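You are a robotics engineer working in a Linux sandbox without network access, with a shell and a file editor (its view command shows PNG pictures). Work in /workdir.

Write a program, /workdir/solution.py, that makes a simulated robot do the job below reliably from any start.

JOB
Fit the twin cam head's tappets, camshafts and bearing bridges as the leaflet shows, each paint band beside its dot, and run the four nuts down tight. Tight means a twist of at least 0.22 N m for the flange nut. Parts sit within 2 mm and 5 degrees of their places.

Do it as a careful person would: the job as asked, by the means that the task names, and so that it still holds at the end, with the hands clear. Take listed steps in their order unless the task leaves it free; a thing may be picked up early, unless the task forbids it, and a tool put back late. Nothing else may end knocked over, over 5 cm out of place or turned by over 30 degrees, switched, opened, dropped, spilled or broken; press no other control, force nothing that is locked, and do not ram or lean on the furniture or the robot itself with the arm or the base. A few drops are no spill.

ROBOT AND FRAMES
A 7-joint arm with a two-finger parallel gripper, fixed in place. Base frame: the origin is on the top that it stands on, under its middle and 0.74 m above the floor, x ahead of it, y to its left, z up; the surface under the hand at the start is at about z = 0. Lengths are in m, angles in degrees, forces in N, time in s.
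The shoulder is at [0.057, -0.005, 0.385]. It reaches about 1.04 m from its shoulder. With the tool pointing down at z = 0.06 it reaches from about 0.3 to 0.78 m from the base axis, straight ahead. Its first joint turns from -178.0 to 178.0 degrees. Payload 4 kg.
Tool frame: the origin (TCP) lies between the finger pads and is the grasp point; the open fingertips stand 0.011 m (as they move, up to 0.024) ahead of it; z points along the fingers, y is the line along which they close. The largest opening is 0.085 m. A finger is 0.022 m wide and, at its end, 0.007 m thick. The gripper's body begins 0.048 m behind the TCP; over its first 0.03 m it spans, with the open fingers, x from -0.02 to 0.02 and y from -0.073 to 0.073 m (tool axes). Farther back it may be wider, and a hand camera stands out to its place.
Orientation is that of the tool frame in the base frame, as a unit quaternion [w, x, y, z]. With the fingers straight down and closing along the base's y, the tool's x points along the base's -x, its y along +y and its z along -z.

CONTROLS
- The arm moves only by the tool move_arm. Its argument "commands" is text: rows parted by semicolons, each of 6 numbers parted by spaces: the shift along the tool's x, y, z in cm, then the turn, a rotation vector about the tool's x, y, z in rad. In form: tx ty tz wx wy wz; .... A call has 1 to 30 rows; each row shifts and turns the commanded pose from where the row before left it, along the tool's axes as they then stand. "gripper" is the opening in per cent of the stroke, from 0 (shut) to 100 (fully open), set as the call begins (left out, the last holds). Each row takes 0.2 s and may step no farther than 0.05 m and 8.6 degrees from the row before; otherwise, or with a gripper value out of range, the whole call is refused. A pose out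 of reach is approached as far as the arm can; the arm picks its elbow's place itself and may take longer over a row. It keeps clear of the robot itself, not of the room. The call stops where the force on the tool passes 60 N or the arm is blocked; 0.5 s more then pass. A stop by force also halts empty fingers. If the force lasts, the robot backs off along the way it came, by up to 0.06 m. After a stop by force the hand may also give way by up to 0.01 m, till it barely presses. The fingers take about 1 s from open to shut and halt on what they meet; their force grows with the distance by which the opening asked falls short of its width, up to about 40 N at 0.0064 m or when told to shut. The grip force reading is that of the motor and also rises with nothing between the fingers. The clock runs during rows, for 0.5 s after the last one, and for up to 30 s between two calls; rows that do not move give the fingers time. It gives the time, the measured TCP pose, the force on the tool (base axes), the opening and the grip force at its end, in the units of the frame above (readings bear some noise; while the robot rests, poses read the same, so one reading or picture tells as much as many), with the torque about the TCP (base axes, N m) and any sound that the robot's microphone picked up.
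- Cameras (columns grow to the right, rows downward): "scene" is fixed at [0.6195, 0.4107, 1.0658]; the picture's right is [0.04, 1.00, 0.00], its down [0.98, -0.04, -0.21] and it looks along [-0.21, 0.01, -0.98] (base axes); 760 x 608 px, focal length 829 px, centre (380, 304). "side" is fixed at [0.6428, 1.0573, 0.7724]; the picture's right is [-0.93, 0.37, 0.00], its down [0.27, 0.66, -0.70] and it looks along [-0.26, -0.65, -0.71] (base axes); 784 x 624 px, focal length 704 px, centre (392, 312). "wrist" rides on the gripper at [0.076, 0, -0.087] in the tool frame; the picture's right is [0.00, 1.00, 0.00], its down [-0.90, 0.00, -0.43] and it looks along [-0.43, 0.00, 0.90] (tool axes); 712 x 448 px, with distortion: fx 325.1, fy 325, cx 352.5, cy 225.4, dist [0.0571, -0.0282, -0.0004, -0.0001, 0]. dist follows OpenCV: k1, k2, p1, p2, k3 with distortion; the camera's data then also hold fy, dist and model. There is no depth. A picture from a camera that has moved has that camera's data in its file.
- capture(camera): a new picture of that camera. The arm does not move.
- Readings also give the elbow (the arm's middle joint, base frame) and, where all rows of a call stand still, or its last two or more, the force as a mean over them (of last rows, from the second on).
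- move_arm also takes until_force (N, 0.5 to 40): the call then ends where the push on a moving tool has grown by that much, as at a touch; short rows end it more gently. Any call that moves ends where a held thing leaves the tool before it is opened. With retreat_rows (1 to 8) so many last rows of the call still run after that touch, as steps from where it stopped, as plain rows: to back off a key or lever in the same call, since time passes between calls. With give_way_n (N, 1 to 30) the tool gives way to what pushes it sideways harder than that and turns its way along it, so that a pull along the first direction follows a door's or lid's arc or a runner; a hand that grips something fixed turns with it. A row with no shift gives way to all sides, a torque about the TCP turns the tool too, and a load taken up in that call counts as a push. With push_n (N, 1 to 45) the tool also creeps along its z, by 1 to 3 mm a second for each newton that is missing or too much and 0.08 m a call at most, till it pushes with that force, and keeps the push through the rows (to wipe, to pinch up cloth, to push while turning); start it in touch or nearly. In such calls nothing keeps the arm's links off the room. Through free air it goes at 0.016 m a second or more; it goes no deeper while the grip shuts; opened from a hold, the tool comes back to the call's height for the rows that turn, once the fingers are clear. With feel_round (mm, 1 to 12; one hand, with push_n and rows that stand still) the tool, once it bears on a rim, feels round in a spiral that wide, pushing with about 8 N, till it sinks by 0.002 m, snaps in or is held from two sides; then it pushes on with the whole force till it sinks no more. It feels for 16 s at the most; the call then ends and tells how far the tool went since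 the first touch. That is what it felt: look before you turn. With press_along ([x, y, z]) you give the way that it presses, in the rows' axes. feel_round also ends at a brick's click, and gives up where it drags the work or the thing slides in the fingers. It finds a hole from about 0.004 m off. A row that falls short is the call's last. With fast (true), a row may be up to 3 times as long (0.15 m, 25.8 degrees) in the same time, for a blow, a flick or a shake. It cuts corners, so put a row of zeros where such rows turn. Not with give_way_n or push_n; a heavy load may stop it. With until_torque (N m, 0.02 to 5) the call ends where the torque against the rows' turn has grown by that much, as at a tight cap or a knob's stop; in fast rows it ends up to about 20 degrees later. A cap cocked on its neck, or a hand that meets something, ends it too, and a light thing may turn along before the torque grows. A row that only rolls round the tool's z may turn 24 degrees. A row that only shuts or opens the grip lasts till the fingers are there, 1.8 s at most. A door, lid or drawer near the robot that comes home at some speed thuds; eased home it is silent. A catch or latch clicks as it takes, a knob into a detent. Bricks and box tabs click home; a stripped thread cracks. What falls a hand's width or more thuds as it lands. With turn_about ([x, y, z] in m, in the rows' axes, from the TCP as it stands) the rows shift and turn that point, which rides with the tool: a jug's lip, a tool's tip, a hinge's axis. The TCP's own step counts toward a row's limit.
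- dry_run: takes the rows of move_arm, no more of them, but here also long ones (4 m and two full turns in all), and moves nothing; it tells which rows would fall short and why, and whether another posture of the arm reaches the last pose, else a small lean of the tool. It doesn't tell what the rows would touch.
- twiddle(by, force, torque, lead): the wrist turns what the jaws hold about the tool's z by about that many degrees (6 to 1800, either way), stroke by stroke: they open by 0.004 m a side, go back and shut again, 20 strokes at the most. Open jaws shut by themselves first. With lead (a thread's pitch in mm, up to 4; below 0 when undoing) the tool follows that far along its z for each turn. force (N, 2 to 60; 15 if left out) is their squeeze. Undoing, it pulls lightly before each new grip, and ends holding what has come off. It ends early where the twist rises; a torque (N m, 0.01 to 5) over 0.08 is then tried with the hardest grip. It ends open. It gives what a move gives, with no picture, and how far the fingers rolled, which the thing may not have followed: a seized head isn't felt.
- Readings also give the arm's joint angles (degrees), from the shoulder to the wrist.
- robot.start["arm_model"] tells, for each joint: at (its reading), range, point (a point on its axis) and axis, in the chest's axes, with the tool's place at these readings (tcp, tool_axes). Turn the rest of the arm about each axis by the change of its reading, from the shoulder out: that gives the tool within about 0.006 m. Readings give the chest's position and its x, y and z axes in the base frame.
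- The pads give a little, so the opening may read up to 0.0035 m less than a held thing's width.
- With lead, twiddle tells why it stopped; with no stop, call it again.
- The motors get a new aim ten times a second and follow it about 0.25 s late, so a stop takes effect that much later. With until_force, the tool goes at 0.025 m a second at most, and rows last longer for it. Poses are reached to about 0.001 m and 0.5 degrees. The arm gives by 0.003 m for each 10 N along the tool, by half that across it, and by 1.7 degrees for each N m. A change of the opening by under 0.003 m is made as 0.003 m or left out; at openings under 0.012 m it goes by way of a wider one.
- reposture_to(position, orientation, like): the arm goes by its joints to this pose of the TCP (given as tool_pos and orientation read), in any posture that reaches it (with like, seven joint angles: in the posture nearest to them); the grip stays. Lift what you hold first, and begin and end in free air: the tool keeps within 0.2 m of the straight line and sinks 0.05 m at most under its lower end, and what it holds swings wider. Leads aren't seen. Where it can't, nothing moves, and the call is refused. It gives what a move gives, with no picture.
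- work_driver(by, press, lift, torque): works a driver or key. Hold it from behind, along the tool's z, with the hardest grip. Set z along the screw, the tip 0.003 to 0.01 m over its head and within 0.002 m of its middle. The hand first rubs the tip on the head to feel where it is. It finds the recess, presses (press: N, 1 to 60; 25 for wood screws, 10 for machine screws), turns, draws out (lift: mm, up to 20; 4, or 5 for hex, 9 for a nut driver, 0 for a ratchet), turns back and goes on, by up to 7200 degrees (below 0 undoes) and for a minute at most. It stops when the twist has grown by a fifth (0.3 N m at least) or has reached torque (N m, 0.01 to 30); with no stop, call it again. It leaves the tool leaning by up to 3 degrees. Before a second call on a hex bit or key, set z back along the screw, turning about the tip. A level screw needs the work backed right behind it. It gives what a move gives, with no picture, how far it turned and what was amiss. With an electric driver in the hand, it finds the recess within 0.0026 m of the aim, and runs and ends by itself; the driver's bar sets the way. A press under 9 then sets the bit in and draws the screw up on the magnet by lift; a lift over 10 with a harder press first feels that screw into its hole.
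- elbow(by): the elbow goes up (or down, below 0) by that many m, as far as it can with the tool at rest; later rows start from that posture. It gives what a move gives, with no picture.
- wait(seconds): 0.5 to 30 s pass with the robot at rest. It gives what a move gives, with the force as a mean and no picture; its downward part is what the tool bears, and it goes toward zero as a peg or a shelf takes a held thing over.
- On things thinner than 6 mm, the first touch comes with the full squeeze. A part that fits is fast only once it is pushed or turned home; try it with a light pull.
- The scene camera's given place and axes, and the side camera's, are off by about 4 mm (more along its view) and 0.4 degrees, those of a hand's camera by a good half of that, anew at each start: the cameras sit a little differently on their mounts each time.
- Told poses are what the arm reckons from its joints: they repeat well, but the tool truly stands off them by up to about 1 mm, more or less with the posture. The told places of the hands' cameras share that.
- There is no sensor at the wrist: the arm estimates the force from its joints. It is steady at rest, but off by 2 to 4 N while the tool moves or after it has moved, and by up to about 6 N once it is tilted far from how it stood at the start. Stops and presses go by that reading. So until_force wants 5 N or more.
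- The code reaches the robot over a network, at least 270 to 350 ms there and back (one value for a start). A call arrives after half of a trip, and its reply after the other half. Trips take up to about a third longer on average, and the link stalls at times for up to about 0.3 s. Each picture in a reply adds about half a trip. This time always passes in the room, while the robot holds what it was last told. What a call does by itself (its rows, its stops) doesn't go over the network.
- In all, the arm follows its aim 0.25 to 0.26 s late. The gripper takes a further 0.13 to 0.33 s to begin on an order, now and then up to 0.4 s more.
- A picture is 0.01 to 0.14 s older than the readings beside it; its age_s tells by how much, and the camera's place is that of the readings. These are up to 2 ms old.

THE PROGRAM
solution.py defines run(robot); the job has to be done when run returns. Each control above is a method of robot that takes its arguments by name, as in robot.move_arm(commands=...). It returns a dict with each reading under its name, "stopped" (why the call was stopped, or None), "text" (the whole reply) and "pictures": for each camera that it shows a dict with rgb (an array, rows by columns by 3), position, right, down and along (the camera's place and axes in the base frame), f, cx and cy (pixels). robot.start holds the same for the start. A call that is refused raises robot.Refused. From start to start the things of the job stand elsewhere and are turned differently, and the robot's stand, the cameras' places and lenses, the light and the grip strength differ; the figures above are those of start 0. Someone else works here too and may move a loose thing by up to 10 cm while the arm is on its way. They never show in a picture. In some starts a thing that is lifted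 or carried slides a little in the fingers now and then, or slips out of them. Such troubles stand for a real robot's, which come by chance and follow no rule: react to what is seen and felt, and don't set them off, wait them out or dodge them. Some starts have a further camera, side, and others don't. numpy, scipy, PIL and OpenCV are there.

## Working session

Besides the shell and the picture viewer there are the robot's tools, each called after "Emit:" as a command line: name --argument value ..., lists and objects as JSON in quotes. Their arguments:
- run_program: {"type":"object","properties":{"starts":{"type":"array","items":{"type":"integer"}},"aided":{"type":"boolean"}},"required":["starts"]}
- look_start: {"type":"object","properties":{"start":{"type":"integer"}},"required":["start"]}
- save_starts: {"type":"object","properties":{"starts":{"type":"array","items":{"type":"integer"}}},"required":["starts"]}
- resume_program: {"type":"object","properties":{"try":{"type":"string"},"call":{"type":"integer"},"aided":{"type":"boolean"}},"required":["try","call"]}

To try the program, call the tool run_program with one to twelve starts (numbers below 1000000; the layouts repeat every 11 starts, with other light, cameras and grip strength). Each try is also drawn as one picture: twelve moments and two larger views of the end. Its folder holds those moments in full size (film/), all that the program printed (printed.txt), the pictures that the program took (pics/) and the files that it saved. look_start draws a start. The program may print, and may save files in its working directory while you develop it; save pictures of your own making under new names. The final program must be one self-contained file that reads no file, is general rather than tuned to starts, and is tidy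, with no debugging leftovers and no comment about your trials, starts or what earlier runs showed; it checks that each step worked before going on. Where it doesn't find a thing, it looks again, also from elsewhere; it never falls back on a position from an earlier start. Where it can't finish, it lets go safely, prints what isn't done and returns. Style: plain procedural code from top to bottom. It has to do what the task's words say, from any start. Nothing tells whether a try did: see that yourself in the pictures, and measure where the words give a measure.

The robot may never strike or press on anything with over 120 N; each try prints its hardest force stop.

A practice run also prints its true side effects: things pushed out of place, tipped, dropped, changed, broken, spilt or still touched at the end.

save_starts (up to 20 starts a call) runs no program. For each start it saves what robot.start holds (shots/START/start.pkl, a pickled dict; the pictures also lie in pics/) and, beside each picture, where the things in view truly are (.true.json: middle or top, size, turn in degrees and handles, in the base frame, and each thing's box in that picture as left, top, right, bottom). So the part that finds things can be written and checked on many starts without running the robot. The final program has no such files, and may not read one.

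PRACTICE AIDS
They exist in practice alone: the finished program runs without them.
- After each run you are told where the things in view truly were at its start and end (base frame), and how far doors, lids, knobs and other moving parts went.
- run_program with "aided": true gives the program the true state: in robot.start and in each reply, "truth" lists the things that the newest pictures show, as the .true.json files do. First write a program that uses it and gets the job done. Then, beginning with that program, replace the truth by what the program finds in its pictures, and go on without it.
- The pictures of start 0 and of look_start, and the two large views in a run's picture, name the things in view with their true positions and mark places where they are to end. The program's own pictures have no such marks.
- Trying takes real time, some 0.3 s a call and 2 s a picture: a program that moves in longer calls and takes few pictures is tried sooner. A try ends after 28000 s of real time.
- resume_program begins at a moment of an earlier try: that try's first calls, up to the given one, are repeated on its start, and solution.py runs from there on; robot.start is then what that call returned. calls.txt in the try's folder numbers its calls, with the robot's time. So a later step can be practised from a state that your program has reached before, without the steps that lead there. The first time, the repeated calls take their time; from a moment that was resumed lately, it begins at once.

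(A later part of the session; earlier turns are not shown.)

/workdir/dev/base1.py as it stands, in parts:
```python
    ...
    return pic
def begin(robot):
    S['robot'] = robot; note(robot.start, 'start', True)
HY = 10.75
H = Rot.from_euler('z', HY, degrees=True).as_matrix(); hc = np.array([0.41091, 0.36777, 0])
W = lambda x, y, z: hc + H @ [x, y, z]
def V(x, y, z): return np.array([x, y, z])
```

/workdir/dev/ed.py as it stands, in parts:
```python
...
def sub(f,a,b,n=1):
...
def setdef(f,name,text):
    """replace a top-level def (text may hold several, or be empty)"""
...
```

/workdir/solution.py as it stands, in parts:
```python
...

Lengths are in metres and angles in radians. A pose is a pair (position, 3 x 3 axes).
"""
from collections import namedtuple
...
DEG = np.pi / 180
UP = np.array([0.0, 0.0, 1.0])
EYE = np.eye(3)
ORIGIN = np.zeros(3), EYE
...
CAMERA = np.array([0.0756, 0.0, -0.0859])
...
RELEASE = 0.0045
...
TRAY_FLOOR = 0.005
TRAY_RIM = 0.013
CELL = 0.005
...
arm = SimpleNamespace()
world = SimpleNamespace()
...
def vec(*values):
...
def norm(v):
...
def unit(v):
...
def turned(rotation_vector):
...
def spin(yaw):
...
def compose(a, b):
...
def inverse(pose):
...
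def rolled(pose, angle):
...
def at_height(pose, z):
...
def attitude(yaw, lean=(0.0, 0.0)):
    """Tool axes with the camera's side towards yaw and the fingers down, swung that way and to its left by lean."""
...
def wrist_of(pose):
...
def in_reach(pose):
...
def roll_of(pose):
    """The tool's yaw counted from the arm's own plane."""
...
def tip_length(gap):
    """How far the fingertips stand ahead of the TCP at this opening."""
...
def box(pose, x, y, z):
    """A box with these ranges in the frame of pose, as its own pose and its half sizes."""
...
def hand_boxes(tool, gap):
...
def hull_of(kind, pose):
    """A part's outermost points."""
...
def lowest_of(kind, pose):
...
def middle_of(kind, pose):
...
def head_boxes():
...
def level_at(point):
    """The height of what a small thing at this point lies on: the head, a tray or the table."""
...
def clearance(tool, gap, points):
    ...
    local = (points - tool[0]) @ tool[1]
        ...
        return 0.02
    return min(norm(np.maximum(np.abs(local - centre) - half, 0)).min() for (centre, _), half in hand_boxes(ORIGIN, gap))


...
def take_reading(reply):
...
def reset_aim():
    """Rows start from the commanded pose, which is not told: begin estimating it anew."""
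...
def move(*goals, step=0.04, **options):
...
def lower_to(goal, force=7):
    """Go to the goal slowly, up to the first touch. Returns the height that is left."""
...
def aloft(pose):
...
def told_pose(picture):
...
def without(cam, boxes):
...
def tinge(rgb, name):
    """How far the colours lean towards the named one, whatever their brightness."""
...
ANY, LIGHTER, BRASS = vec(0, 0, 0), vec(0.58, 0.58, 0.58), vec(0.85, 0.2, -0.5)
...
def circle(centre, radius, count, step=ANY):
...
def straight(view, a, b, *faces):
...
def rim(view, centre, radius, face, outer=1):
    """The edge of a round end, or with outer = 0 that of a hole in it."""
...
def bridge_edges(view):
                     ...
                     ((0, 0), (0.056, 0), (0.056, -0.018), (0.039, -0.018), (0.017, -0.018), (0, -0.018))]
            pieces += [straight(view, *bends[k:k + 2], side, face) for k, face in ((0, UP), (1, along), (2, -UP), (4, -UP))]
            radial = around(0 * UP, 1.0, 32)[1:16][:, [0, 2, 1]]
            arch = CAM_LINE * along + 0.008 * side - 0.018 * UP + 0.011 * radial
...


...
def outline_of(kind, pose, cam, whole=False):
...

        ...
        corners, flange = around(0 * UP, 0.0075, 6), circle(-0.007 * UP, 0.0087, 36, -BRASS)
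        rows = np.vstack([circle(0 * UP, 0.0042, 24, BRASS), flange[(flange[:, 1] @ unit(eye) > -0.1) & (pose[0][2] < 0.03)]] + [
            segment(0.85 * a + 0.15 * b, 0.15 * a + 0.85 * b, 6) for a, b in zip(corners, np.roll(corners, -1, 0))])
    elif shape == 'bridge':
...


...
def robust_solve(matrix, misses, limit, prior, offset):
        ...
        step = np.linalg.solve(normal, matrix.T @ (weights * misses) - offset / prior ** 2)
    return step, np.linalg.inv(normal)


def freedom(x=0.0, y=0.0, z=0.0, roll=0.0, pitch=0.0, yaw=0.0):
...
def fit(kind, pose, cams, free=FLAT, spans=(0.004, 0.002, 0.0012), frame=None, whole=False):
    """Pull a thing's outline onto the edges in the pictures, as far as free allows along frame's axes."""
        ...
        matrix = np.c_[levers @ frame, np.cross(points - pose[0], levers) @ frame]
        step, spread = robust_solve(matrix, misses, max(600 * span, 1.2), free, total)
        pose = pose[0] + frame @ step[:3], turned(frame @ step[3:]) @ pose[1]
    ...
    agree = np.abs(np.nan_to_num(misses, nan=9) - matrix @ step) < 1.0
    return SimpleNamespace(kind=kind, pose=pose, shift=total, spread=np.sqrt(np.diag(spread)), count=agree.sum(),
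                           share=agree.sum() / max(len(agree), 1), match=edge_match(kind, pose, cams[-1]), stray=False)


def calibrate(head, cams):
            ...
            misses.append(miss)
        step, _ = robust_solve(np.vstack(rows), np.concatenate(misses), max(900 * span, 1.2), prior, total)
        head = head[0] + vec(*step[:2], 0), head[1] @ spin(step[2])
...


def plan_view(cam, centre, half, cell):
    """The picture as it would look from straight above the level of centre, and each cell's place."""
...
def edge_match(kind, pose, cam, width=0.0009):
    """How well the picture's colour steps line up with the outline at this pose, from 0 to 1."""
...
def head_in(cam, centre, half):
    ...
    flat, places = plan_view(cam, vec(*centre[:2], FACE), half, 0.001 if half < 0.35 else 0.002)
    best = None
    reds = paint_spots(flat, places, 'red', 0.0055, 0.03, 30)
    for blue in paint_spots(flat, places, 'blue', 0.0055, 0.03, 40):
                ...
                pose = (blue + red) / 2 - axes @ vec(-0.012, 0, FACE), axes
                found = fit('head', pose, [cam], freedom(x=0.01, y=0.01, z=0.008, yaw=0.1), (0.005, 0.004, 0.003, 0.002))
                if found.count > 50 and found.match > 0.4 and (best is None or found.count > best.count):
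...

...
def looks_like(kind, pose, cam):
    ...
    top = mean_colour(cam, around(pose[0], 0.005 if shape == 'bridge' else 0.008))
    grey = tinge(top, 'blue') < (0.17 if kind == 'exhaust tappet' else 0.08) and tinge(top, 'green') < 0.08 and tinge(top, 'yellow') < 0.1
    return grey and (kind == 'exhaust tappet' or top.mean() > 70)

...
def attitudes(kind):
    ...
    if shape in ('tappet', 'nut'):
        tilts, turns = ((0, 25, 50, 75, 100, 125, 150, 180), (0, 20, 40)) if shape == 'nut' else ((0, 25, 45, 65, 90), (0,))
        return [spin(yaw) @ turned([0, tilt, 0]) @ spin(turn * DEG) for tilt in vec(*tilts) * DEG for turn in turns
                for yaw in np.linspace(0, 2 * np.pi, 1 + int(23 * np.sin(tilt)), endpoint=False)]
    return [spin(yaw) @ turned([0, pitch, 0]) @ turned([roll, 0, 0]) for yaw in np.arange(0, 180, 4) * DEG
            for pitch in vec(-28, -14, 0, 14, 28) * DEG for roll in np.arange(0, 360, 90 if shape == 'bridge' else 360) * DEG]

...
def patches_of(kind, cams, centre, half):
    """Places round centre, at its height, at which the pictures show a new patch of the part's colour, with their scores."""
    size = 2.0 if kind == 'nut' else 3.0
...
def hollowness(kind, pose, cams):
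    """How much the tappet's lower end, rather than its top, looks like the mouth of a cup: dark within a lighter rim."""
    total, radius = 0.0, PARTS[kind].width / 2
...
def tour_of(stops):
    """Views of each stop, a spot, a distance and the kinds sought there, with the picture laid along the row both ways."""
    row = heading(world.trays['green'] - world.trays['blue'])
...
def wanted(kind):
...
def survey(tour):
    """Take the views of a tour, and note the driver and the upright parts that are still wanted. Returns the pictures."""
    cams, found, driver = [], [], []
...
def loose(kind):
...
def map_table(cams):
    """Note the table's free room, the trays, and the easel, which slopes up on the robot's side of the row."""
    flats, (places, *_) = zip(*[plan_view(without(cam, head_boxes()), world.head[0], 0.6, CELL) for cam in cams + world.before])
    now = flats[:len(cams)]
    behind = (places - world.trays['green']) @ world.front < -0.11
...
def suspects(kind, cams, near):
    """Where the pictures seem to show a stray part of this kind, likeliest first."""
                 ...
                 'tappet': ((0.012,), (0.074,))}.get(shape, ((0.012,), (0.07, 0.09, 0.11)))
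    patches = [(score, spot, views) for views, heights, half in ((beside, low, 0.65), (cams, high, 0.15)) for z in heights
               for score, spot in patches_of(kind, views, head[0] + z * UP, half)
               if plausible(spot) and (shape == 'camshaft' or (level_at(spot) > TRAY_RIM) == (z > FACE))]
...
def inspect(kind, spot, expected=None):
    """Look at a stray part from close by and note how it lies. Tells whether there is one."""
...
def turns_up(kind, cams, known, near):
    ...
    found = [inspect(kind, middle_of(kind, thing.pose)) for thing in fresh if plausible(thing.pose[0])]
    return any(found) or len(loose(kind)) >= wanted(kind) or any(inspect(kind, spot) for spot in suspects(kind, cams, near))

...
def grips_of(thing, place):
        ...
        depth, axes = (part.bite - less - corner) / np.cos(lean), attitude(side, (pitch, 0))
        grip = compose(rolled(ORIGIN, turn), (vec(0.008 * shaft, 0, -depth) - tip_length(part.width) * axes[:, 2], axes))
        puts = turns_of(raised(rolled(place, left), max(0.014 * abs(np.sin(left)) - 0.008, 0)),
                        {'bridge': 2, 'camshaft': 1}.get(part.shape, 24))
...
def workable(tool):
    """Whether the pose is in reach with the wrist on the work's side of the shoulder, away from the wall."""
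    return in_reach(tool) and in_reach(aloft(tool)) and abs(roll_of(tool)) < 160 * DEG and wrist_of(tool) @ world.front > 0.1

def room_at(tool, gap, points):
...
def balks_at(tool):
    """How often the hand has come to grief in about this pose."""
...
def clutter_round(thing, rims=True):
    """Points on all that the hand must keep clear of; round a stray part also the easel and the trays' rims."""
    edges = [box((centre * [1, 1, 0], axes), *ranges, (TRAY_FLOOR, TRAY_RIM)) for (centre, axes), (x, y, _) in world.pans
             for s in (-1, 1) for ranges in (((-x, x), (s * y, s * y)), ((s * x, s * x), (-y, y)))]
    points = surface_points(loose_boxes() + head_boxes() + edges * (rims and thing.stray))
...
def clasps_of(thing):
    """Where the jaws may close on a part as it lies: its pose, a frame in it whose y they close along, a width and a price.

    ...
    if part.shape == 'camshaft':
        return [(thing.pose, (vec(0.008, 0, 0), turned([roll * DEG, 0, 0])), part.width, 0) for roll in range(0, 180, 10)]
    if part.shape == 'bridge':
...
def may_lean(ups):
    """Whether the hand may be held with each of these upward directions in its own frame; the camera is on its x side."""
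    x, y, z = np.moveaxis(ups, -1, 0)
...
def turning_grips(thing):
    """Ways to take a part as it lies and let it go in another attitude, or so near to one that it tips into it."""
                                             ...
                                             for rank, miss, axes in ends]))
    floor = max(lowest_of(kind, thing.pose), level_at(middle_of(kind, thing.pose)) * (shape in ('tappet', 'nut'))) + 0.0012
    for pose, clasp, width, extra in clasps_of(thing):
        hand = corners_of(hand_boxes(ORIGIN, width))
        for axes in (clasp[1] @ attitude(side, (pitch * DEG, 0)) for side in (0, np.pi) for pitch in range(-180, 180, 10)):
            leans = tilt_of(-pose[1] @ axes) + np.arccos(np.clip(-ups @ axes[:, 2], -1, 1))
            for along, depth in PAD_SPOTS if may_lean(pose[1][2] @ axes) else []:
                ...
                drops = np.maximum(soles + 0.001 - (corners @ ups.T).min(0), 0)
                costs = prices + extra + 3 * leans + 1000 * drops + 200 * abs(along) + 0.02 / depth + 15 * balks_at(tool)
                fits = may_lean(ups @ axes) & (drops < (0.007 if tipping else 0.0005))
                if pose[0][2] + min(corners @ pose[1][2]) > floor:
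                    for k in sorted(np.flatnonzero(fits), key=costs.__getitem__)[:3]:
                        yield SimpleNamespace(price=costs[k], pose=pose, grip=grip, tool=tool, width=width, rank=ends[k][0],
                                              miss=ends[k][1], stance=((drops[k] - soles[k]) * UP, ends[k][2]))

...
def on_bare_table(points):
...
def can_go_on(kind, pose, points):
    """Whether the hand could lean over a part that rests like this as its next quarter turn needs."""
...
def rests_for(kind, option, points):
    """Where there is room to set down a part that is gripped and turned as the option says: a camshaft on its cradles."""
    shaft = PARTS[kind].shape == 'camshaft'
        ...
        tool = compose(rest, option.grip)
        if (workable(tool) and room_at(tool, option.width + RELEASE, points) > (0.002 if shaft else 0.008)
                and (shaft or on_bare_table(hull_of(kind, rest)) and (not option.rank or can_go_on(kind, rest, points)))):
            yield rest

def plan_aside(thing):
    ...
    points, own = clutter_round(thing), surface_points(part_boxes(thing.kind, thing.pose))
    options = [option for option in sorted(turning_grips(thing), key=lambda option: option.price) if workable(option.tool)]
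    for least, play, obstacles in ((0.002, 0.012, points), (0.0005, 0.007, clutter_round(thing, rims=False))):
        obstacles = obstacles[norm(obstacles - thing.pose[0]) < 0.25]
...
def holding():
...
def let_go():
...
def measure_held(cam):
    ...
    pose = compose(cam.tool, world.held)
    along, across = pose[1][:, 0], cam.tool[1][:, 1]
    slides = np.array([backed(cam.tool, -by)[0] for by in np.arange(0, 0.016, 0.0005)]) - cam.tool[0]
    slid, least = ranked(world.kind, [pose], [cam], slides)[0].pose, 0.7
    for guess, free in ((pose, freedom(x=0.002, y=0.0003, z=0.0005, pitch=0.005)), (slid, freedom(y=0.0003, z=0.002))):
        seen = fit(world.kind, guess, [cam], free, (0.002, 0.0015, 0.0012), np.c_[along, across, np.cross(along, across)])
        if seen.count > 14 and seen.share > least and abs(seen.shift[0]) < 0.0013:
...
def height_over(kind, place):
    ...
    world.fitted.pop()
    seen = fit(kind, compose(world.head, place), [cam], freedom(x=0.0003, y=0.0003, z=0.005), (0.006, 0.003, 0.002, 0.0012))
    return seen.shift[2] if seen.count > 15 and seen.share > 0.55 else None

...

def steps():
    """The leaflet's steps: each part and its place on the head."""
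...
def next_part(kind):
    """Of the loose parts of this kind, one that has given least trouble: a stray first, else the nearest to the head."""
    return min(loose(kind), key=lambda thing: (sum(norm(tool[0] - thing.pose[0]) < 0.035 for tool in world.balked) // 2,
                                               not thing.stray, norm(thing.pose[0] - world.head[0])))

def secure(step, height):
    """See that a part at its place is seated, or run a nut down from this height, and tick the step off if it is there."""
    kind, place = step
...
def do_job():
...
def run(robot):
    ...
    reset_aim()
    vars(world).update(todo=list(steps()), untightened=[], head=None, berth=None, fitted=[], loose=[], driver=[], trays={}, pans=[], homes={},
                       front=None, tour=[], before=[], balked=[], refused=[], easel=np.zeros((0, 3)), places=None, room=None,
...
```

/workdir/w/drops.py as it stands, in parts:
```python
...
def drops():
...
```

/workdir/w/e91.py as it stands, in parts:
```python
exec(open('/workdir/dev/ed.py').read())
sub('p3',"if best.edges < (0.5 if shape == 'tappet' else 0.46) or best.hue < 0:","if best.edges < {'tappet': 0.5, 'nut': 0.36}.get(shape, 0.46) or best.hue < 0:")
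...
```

```bash
cd /workdir && grep -n -B8 "< pick  False" runs/022_start27/log.txt | cut -c1-200; cat > w/e92.py <<'EOF'
exec(open('/workdir/dev/ed.py').read())
sub('p3','def steps():','def leaflet():'); sub('p3','list(steps())','list(leaflet())')
sub('p1','''    return min(norm(np.maximum(np.abs(local - centre) - half, 0)).min() for (centre, _), half in hand_boxes(ORIGIN, gap))''',
'''    return min(norm(np.maximum(np.abs(local - centre) - half, 0)).min()
               for (centre, _), half in hand_boxes(ORIGIN, gap))''')
sub('p2','''            pieces += [straight(view, *bends[k:k + 2], side, face) for k, face in ((0, UP), (1, along), (2, -UP), (4, -UP))]''',
'''            pieces += [straight(view, *bends[k:k + 2], side, face)
                       for k, face in ((0, UP), (1, along), (2, -UP), (4, -UP))]''')
sub('p2','''        rows = np.vstack([circle(0 * UP, 0.0042, 24, BRASS), flange[(flange[:, 1] @ unit(eye) > -0.1) & (pose[0][2] < 0.03)]] + [
''','''        flange = flange[(flange[:, 1] @ unit(eye) > -0.1) & (pose[0][2] < 0.03)]
        rows = np.vstack([circle(0 * UP, 0.0042, 24, BRASS), flange] + [
''')
sub('p2','''    best = None
    reds = paint_spots''','''    best, free = None, freedom(x=0.01, y=0.01, z=0.008, yaw=0.1)
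    reds = paint_spots''')
sub('p2','''[cam], freedom(x=0.01, y=0.01, z=0.008, yaw=0.1), (0.005''','''[cam], free, (0.005''')
sub('p2','''    grey = tinge(top, 'blue') < (0.17 if kind == 'exhaust tappet' else 0.08) and tinge(top, 'green') < 0.08 and tinge(top, 'yellow') < 0.1
    return grey and (kind == 'exhaust tappet' or top.mean() > 70)''','''    black = kind == 'exhaust tappet'
    limits = {'blue': 0.17 if black else 0.08, 'green': 0.08, 'yellow': 0.1}
    return all(tinge(top, name) < most for name, most in limits.items()) and (black or top.mean() > 70)''')
sub('p2','''        tilts, turns = ((0, 25, 50, 75, 100, 125, 150, 180), (0, 20, 40)) if shape == 'nut' else ((0, 25, 45, 65, 90), (0,))
        return [spin(yaw) @ turned([0, tilt, 0]) @ spin(turn * DEG) for tilt in vec(*tilts) * DEG for turn in turns
''','''        tilts = vec(0, 25, 50, 75, 100, 125, 150, 180) if shape == 'nut' else vec(0, 25, 45, 65, 90)
        turns = vec(0, 20, 40) if shape == 'nut' else vec(0)
        return [spin(yaw) @ turned([0, tilt, 0]) @ spin(turn) for tilt in tilts * DEG for turn in turns * DEG
''')
sub('p2','''    return [spin(yaw) @ turned([0, pitch, 0]) @ turned([roll, 0, 0]) for yaw in np.arange(0, 180, 4) * DEG
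            for pitch in vec(-28, -14, 0, 14, 28) * DEG for roll in np.arange(0, 360, 90 if shape == 'bridge' else 360) * DEG]''',
'''    rolls = vec(0, 90, 180, 270) if shape == 'bridge' else vec(0)
    return [spin(yaw) @ turned([0, pitch, 0]) @ turned([roll, 0, 0]) for yaw in np.arange(0, 180, 4) * DEG
            for pitch in vec(-28, -14, 0, 14, 28) * DEG for roll in rolls * DEG]''')
sub('p2','"""Places round centre, at its height, at which the pictures show a new patch of the part\'s colour, with their scores."""','"""Scored places round centre, at its height, at which the pictures show a new patch of the part\'s colour."""')
sub('p2','"""How much the tappet\'s lower end, rather than its top, looks like the mouth of a cup: dark within a lighter rim."""','"""How much the tappet\'s lower end, rather than its top, looks like a cup\'s mouth: dark within a lighter rim."""')
sub('p2','''    return step, np.linalg.inv(normal)''','''    return step''')
sub('p2','step, spread = robust_solve','step = robust_solve'); sub('p2','step, _ = robust_solve','step = robust_solve')
sub('p2','''    return SimpleNamespace(kind=kind, pose=pose, shift=total, spread=np.sqrt(np.diag(spread)), count=agree.sum(),
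                           share=agree.sum() / max(len(agree), 1), match=edge_match(kind, pose, cams[-1]), stray=False)''',
'''    return SimpleNamespace(kind=kind, pose=pose, shift=total, count=agree.sum(), share=agree.sum() / max(len(agree), 1),
                           match=edge_match(kind, pose, cams[-1]), stray=False)''')
sub('p3','"""Views of each stop, a spot, a distance and the kinds sought there, with the picture laid along the row both ways."""','"""Views of each stop (a spot, a distance and the kinds sought), with the picture laid along the row both ways."""')
sub('p3','"""Take the views of a tour, and note the driver and the upright parts that are still wanted. Returns the pictures."""','"""Take and return the pictures of a tour, and note the driver and the upright parts that are still wanted."""')
sub('p3','''    flats, (places, *_) = zip(*[plan_view(without(cam, head_boxes()), world.head[0], 0.6, CELL) for cam in cams + world.before])
''','''    views = [plan_view(without(cam, head_boxes()), world.head[0], 0.6, CELL) for cam in cams + world.before]
    flats, places = [flat for flat, _ in views], views[0][1]
''')
sub('p3','''    patches = [(score, spot, views) for views, heights, half in ((beside, low, 0.65), (cams, high, 0.15)) for z in heights
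               for score, spot in''','''    patches = [(score, spot, views) for views, heights, half in ((beside, low, 0.65), (cams, high, 0.15))
               for z in heights for score, spot in''')
sub('p3','''    return any(found) or len(loose(kind)) >= wanted(kind) or any(inspect(kind, spot) for spot in suspects(kind, cams, near))''',
'''    if any(found) or len(loose(kind)) >= wanted(kind):
        return True
    return any(inspect(kind, spot) for spot in suspects(kind, cams, near))''')
sub('p3','''        grip = compose(rolled(ORIGIN, turn), (vec(0.008 * shaft, 0, -depth) - tip_length(part.width) * axes[:, 2], axes))
''','''        tips = vec(0.008 * shaft, 0, -depth)
        grip = compose(rolled(ORIGIN, turn), (tips - tip_length(part.width) * axes[:, 2], axes))
''')
sub('p3','''    return in_reach(tool) and in_reach(aloft(tool)) and abs(roll_of(tool)) < 160 * DEG and wrist_of(tool) @ world.front > 0.1''',
'''    return (in_reach(tool) and in_reach(aloft(tool)) and abs(roll_of(tool)) < 160 * DEG
            and wrist_of(tool) @ world.front > 0.1)''')
sub('p3','''    edges = [box((centre * [1, 1, 0], axes), *ranges, (TRAY_FLOOR, TRAY_RIM)) for (centre, axes), (x, y, _) in world.pans
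             for s in (-1, 1) for ranges in''','''    edges = [box(at_height(pan, 0), *ranges, (TRAY_FLOOR, TRAY_RIM)) for pan, (x, y, _) in world.pans
             for s in (-1, 1) for ranges in''')
sub('p3','"""Where the jaws may close on a part as it lies: its pose, a frame in it whose y they close along, a width and a price.','"""Where the jaws may close on a part: its pose, a frame in it whose y they close along, a width and a price.')
sub('p3','''        return [(thing.pose, (vec(0.008, 0, 0), turned([roll * DEG, 0, 0])), part.width, 0) for roll in range(0, 180, 10)]''',
'''        return [(thing.pose, rolled((vec(0.008, 0, 0), EYE), roll * DEG), part.width, 0) for roll in range(0, 180, 10)]''')
sub('p3','"""Whether the hand may be held with each of these upward directions in its own frame; the camera is on its x side."""','"""Whether the hand may be held with each of these upward directions in its own frame."""')
sub('p3','''    floor = max(lowest_of(kind, thing.pose), level_at(middle_of(kind, thing.pose)) * (shape in ('tappet', 'nut'))) + 0.0012
''','''    under = level_at(middle_of(kind, thing.pose)) if shape in ('tappet', 'nut') else 0.0
    floor = max(lowest_of(kind, thing.pose), under) + 0.0012
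''')
sub('p3','''        for axes in (clasp[1] @ attitude(side, (pitch * DEG, 0)) for side in (0, np.pi) for pitch in range(-180, 180, 10)):
''','''        for side, pitch in product((0, np.pi), np.arange(-180, 180, 10) * DEG):
            axes = clasp[1] @ attitude(side, (pitch, 0))
''')
sub('p3','''                costs = prices + extra + 3 * leans + 1000 * drops + 200 * abs(along) + 0.02 / depth + 15 * balks_at(tool)
''','''                grip_price = extra + 200 * abs(along) + 0.02 / depth + 15 * balks_at(tool)
                costs = prices + grip_price + 3 * leans + 1000 * drops
''')
sub('p3','''                        yield SimpleNamespace(price=costs[k], pose=pose, grip=grip, tool=tool, width=width, rank=ends[k][0],
                                              miss=ends[k][1], stance=((drops[k] - soles[k]) * UP, ends[k][2]))''',
'''                        rank, miss, stance = ends[k]
                        yield SimpleNamespace(price=costs[k], pose=pose, grip=grip, tool=tool, width=width, rank=rank,
                                              miss=miss, stance=((drops[k] - soles[k]) * UP, stance))''')
sub('p3','"""Where there is room to set down a part that is gripped and turned as the option says: a camshaft on its cradles."""','"""Where there is room to set down a part gripped and turned as the option says: a camshaft on its cradles."""')
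sub('p3','''        if (workable(tool) and room_at(tool, option.width + RELEASE, points) > (0.002 if shaft else 0.008)
                and (shaft or on_bare_table(hull_of(kind, rest)) and (not option.rank or can_go_on(kind, rest, points)))):
            yield rest''','''        if workable(tool) and room_at(tool, option.width + RELEASE, points) > (0.002 if shaft else 0.008):
            if shaft or on_bare_table(hull_of(kind, rest)) and (not option.rank or can_go_on(kind, rest, points)):
                yield rest''')
sub('p3','''    options = [option for option in sorted(turning_grips(thing), key=lambda option: option.price) if workable(option.tool)]
''','''    options = [option for option in turning_grips(thing) if workable(option.tool)]
    options.sort(key=lambda option: option.price)
''')
sub('p3','''    along, across = pose[1][:, 0], cam.tool[1][:, 1]
''','''    along, across = pose[1][:, 0], cam.tool[1][:, 1]
    frame = np.c_[along, across, np.cross(along, across)]
''')
sub('p3','(0.002, 0.0015, 0.0012), np.c_[along, across, np.cross(along, across)])','(0.002, 0.0015, 0.0012), frame)')
sub('p3','''    seen = fit(kind, compose(world.head, place), [cam], freedom(x=0.0003, y=0.0003, z=0.005), (0.006, 0.003, 0.002, 0.0012))
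''','''    free = freedom(x=0.0003, y=0.0003, z=0.005)
    seen = fit(kind, compose(world.head, place), [cam], free, (0.006, 0.003, 0.002, 0.0012))
''')
sub('p3','''    """Of the loose parts of this kind, one that has given least trouble: a stray first, else the nearest to the head."""
    return min(loose(kind), key=lambda thing: (sum(norm(tool[0] - thing.pose[0]) < 0.035 for tool in world.balked) // 2,
                                               not thing.stray, norm(thing.pose[0] - world.head[0])))''',
'''    """The loose part of this kind that has given least trouble: a stray first, else the nearest to the head."""
    return min(loose(kind), key=lambda thing: (sum(norm(tool[0] - thing.pose[0]) < 0.035 for tool in world.balked) // 2,
                                               not thing.stray, norm(thing.pose[0] - world.head[0])))''')
sub('p3','"""See that a part at its place is seated, or run a nut down from this height, and tick the step off if it is there."""','"""See that a part is seated at its place, or run a nut down from this height, and tick the step off if so."""')
setdef('p3','run','''
def begin(robot):
    """Take the first readings, and start with nothing known of the table."""
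    arm.robot, arm.bias = robot, np.zeros(3)
    take_reading(robot.start)
    camera = told_pose(robot.start['pictures']['wrist'])
    arm.camera = CAMERA, arm.pose[1].T @ camera[1]
    arm.bias = arm.pose[0] - compose(camera, inverse(arm.camera))[0]
    take_reading(robot.start)
    reset_aim()
    world.todo, world.fitted, world.untightened = list(leaflet()), [], []
    world.mount, world.balance = ORIGIN, np.ones(3, np.float32)
    world.head, world.berth, world.front, world.trays, world.pans = None, None, None, {}, []
    world.loose, world.homes, world.driver, world.easel = [], {}, [], np.zeros((0, 3))
    world.tour, world.before, world.places, world.room = [], [], None, None
    world.balked, world.refused = [], []
    world.kind, world.width, world.held = None, 0.0, None


def run(robot):
    begin(robot)
    try:
        do_job()
    except robot.Refused as refusal:
        print('The robot refused a call: %s' % refusal)
    if holding():
        lower_to(at_height(arm.aim, 0.02))
        let_go()
    move(at_height(arm.aim, 0.25))
    for kind, place in world.untightened + world.todo:
        print('Not done: the %s at x = %.0f mm, y = %.0f mm on the head.' % (kind, *1000 * place[0][:2]))
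''')
sub('p1','''Lengths are in metres and angles in radians. A pose is a pair (position, 3 x 3 axes).
''','''The head and the parts are found by fitting their outlines to the edges in the hand camera's pictures.
Each part is fitted in the leaflet's order and checked. One that slips or has been moved is sought,
stood upright and fitted. The fingers run the nuts down, a wrist's turn at a time.

Lengths are in metres and angles in radians. A pose is a pair (position, 3 x 3 axes).
''')
EOF
cp -r src w/src_v26 && python3 w/e92.py && python3 dev/build.py final && awk 'length>120{print FILENAME": "FNR": "length": "$0}' solution.py; cat dev/smoke.py | head -40; ls w/smoke
```

```text
621-    #333 t585.3 16r <[417.4 611.5 169.1] y97.2 l[-0.1  0.1]> e[-0.5 -0.4 -0.9] F[-0.1 -1.3 -1.3] T-0.12 g22.0/0 j7 46  
622-    #334 pic wrist settle[-0.3  0.6  1.3] e[-0.3  0.1  0.1]
623-    < fit pick {bridge <[417.7 612.1  23.3] y97.3> n108 s1.00 m0.87 d[0.3 0.2 0.3] [-0.  0. -0.]}
624-    #335 t587.4 4r <[417.5 611.9  75.3] y97.3 tilt180 to0> e[-0.2 -0.2  0.4] F[ 1.1 -1.3  0.6] T0.08 g22.0/0 j7 47  
625-    #336 pic wrist settle[-0.1  0.3 -0.7] e[-0.1  0.  -0.1]
626-    < fit pick {bridge <[417.7 612.1  23.8] y97.2> n216 s1.00 m0.86 d[ 0.  -0.   0.8] [-0.  0. -0.]}
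627-    #337 t590.9 11r <[419.1 613.8  35. ] y97.4 l[ 0.9 -0.3]> e[1.5 1.7 3.1] F[ 0.3 -2.3  3.2] T0.03 g22.0/0 j7 48 until_force=7 
628-    < lower_to  0.003082
629:  < pick  False
2050 lines
"""Kinematic smoke test: real code paths, ideal perception results."""
import sys,os,pickle,numpy as np
sys.path.insert(0,'/workdir/dev'); import build
os.makedirs('/workdir/w/smoke',exist_ok=True); os.chdir('/workdir/w/smoke')
G={'__name__':'sol'}; exec(compile(build.dev_source(),'solution','exec'),G); globals().update({k:v for k,v in G.items() if not k.startswith('__')})
import json,glob
S=int(sys.argv[1]); st=pickle.load(open(f'/workdir/shots/{S}/start.pkl','rb'))
T={}
for f in glob.glob(f'/workdir/shots/{S}/pics/*.true.json'):
    for t in json.load(open(f))['things']: T[(t['name'],tuple(t['centre']))]=t
T=list(T.values()); h=[t for t in T if t['name']=='twin cam head'][0]; H=(vec(*h['centre'][:2],0),spin(h['yaw']*DEG))
L=[]
for t in T:
    k={'bearing bridge':'bridge','flange nut':'nut'}.get(t['name'],t['name'])
    if k in PARTS:
        A=spin((t['yaw']+90*(k=='bridge')+30*(k=='nut'))*DEG); L.append(SimpleNamespace(kind=k,pose=(vec(*t['centre'][:2],PARTS[k].rest)-0.008*A[:,0]*('cam' in k),A)))
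N=[t for t in L if t.kind=='nut']
if len(N)>1: L.append(SimpleNamespace(kind='nut',pose=(2*N[-1].pose[0]-N[-2].pose[0],N[0].pose[1])))
class Fake:
    Refused=Exception; start=st
    def __init__(s):
        w,x,y,z=st['orientation']; s.P=(vec(*st['tool_pos']),Rotation.from_quat([x,y,z,w]).as_matrix()); s.gap=.085; s.t=0; s.j=st['joint angles'][6]*DEG; s.turns=0; s.tw=0
        s.rel=(CAMERA,s.P[1].T@told_pose(st['pictures']['wrist'])[1])
    def dry_run(s,commands):
        assert len(commands.split(';'))<=30; return {'text':'every row is in reach'}
    def capture(s,camera):
        p=dict(st['pictures'][camera]); s.t+=.55
        if camera=='wrist': c=compose(s.P,s.rel); p['position']=c[0]; p['right'],p['down'],p['along']=c[1].T
        return {'pictures':{camera:p},'text':''}
    def move_arm(s,commands,gripper=None,**kw):
        rows=[np.array(r.split(),float) for r in commands.split(';')]; assert len(rows)<=30; stopped=None
        if gripper is not None:
            s.t+=1.2; s.gap=gripper*STROKE/100
            if gripper==0:
                near=[t for t in L if norm(t.pose[0]-s.P[0])<.035]
                s.gap=PARTS[near[0].kind].width if near else .013
                if near: L[:]=[t for t in L if t is not near[0]]; s.turns=0
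        for v in rows:
            pure=not np.any(np.abs(v[:5])>1e-5)
            assert norm(v[:3])<=5 and norm(v[3:])<=(24 if pure else 8.6)*DEG,v
log.txt
```

```bash
cd /workdir && ls && cp -r src w/src_v27 && wc -l solution.py && python3 -c "import ast;ast.parse(open('solution.py').read())" && python3 -m pyflakes solution.py 2>&1 | head; (time python3 w/t84.py) 2>&1 | tail -20
```

```text
dev
pics
runs
shots
solution.py
src
start0
w
2049 solution.py
python3.13: No module named pyflakes
nut [0.1296 0.2669 0.0081] 100.0 roll 180.0 pitch -80.00000000000006 2.8597424030303955 0.0
 price 59.16289688094416 rank 0 w 0.017461974322275114 0.029461974322275115 tool [0.1236 0.2756 0.0254] [50.  0.] rest [0.0723 0.4505 0.0159] [-8.1005 17.6422]
bridge [0.1032 0.3993 0.0175] 143.45031337908296 roll 143.45036397980158 pitch -0.06556205656816247 0.49962854385375977 0.0054504681741978
 price 99.09434191216359 rank 2 w 0.016 0.028 tool [0.1031 0.3993 0.0392] [0.0656 0.    ] rest [0.1427 0.463  0.    ] [0. 0.]

real	0m50.685s
user	0m51.453s
sys	0m1.293s
```

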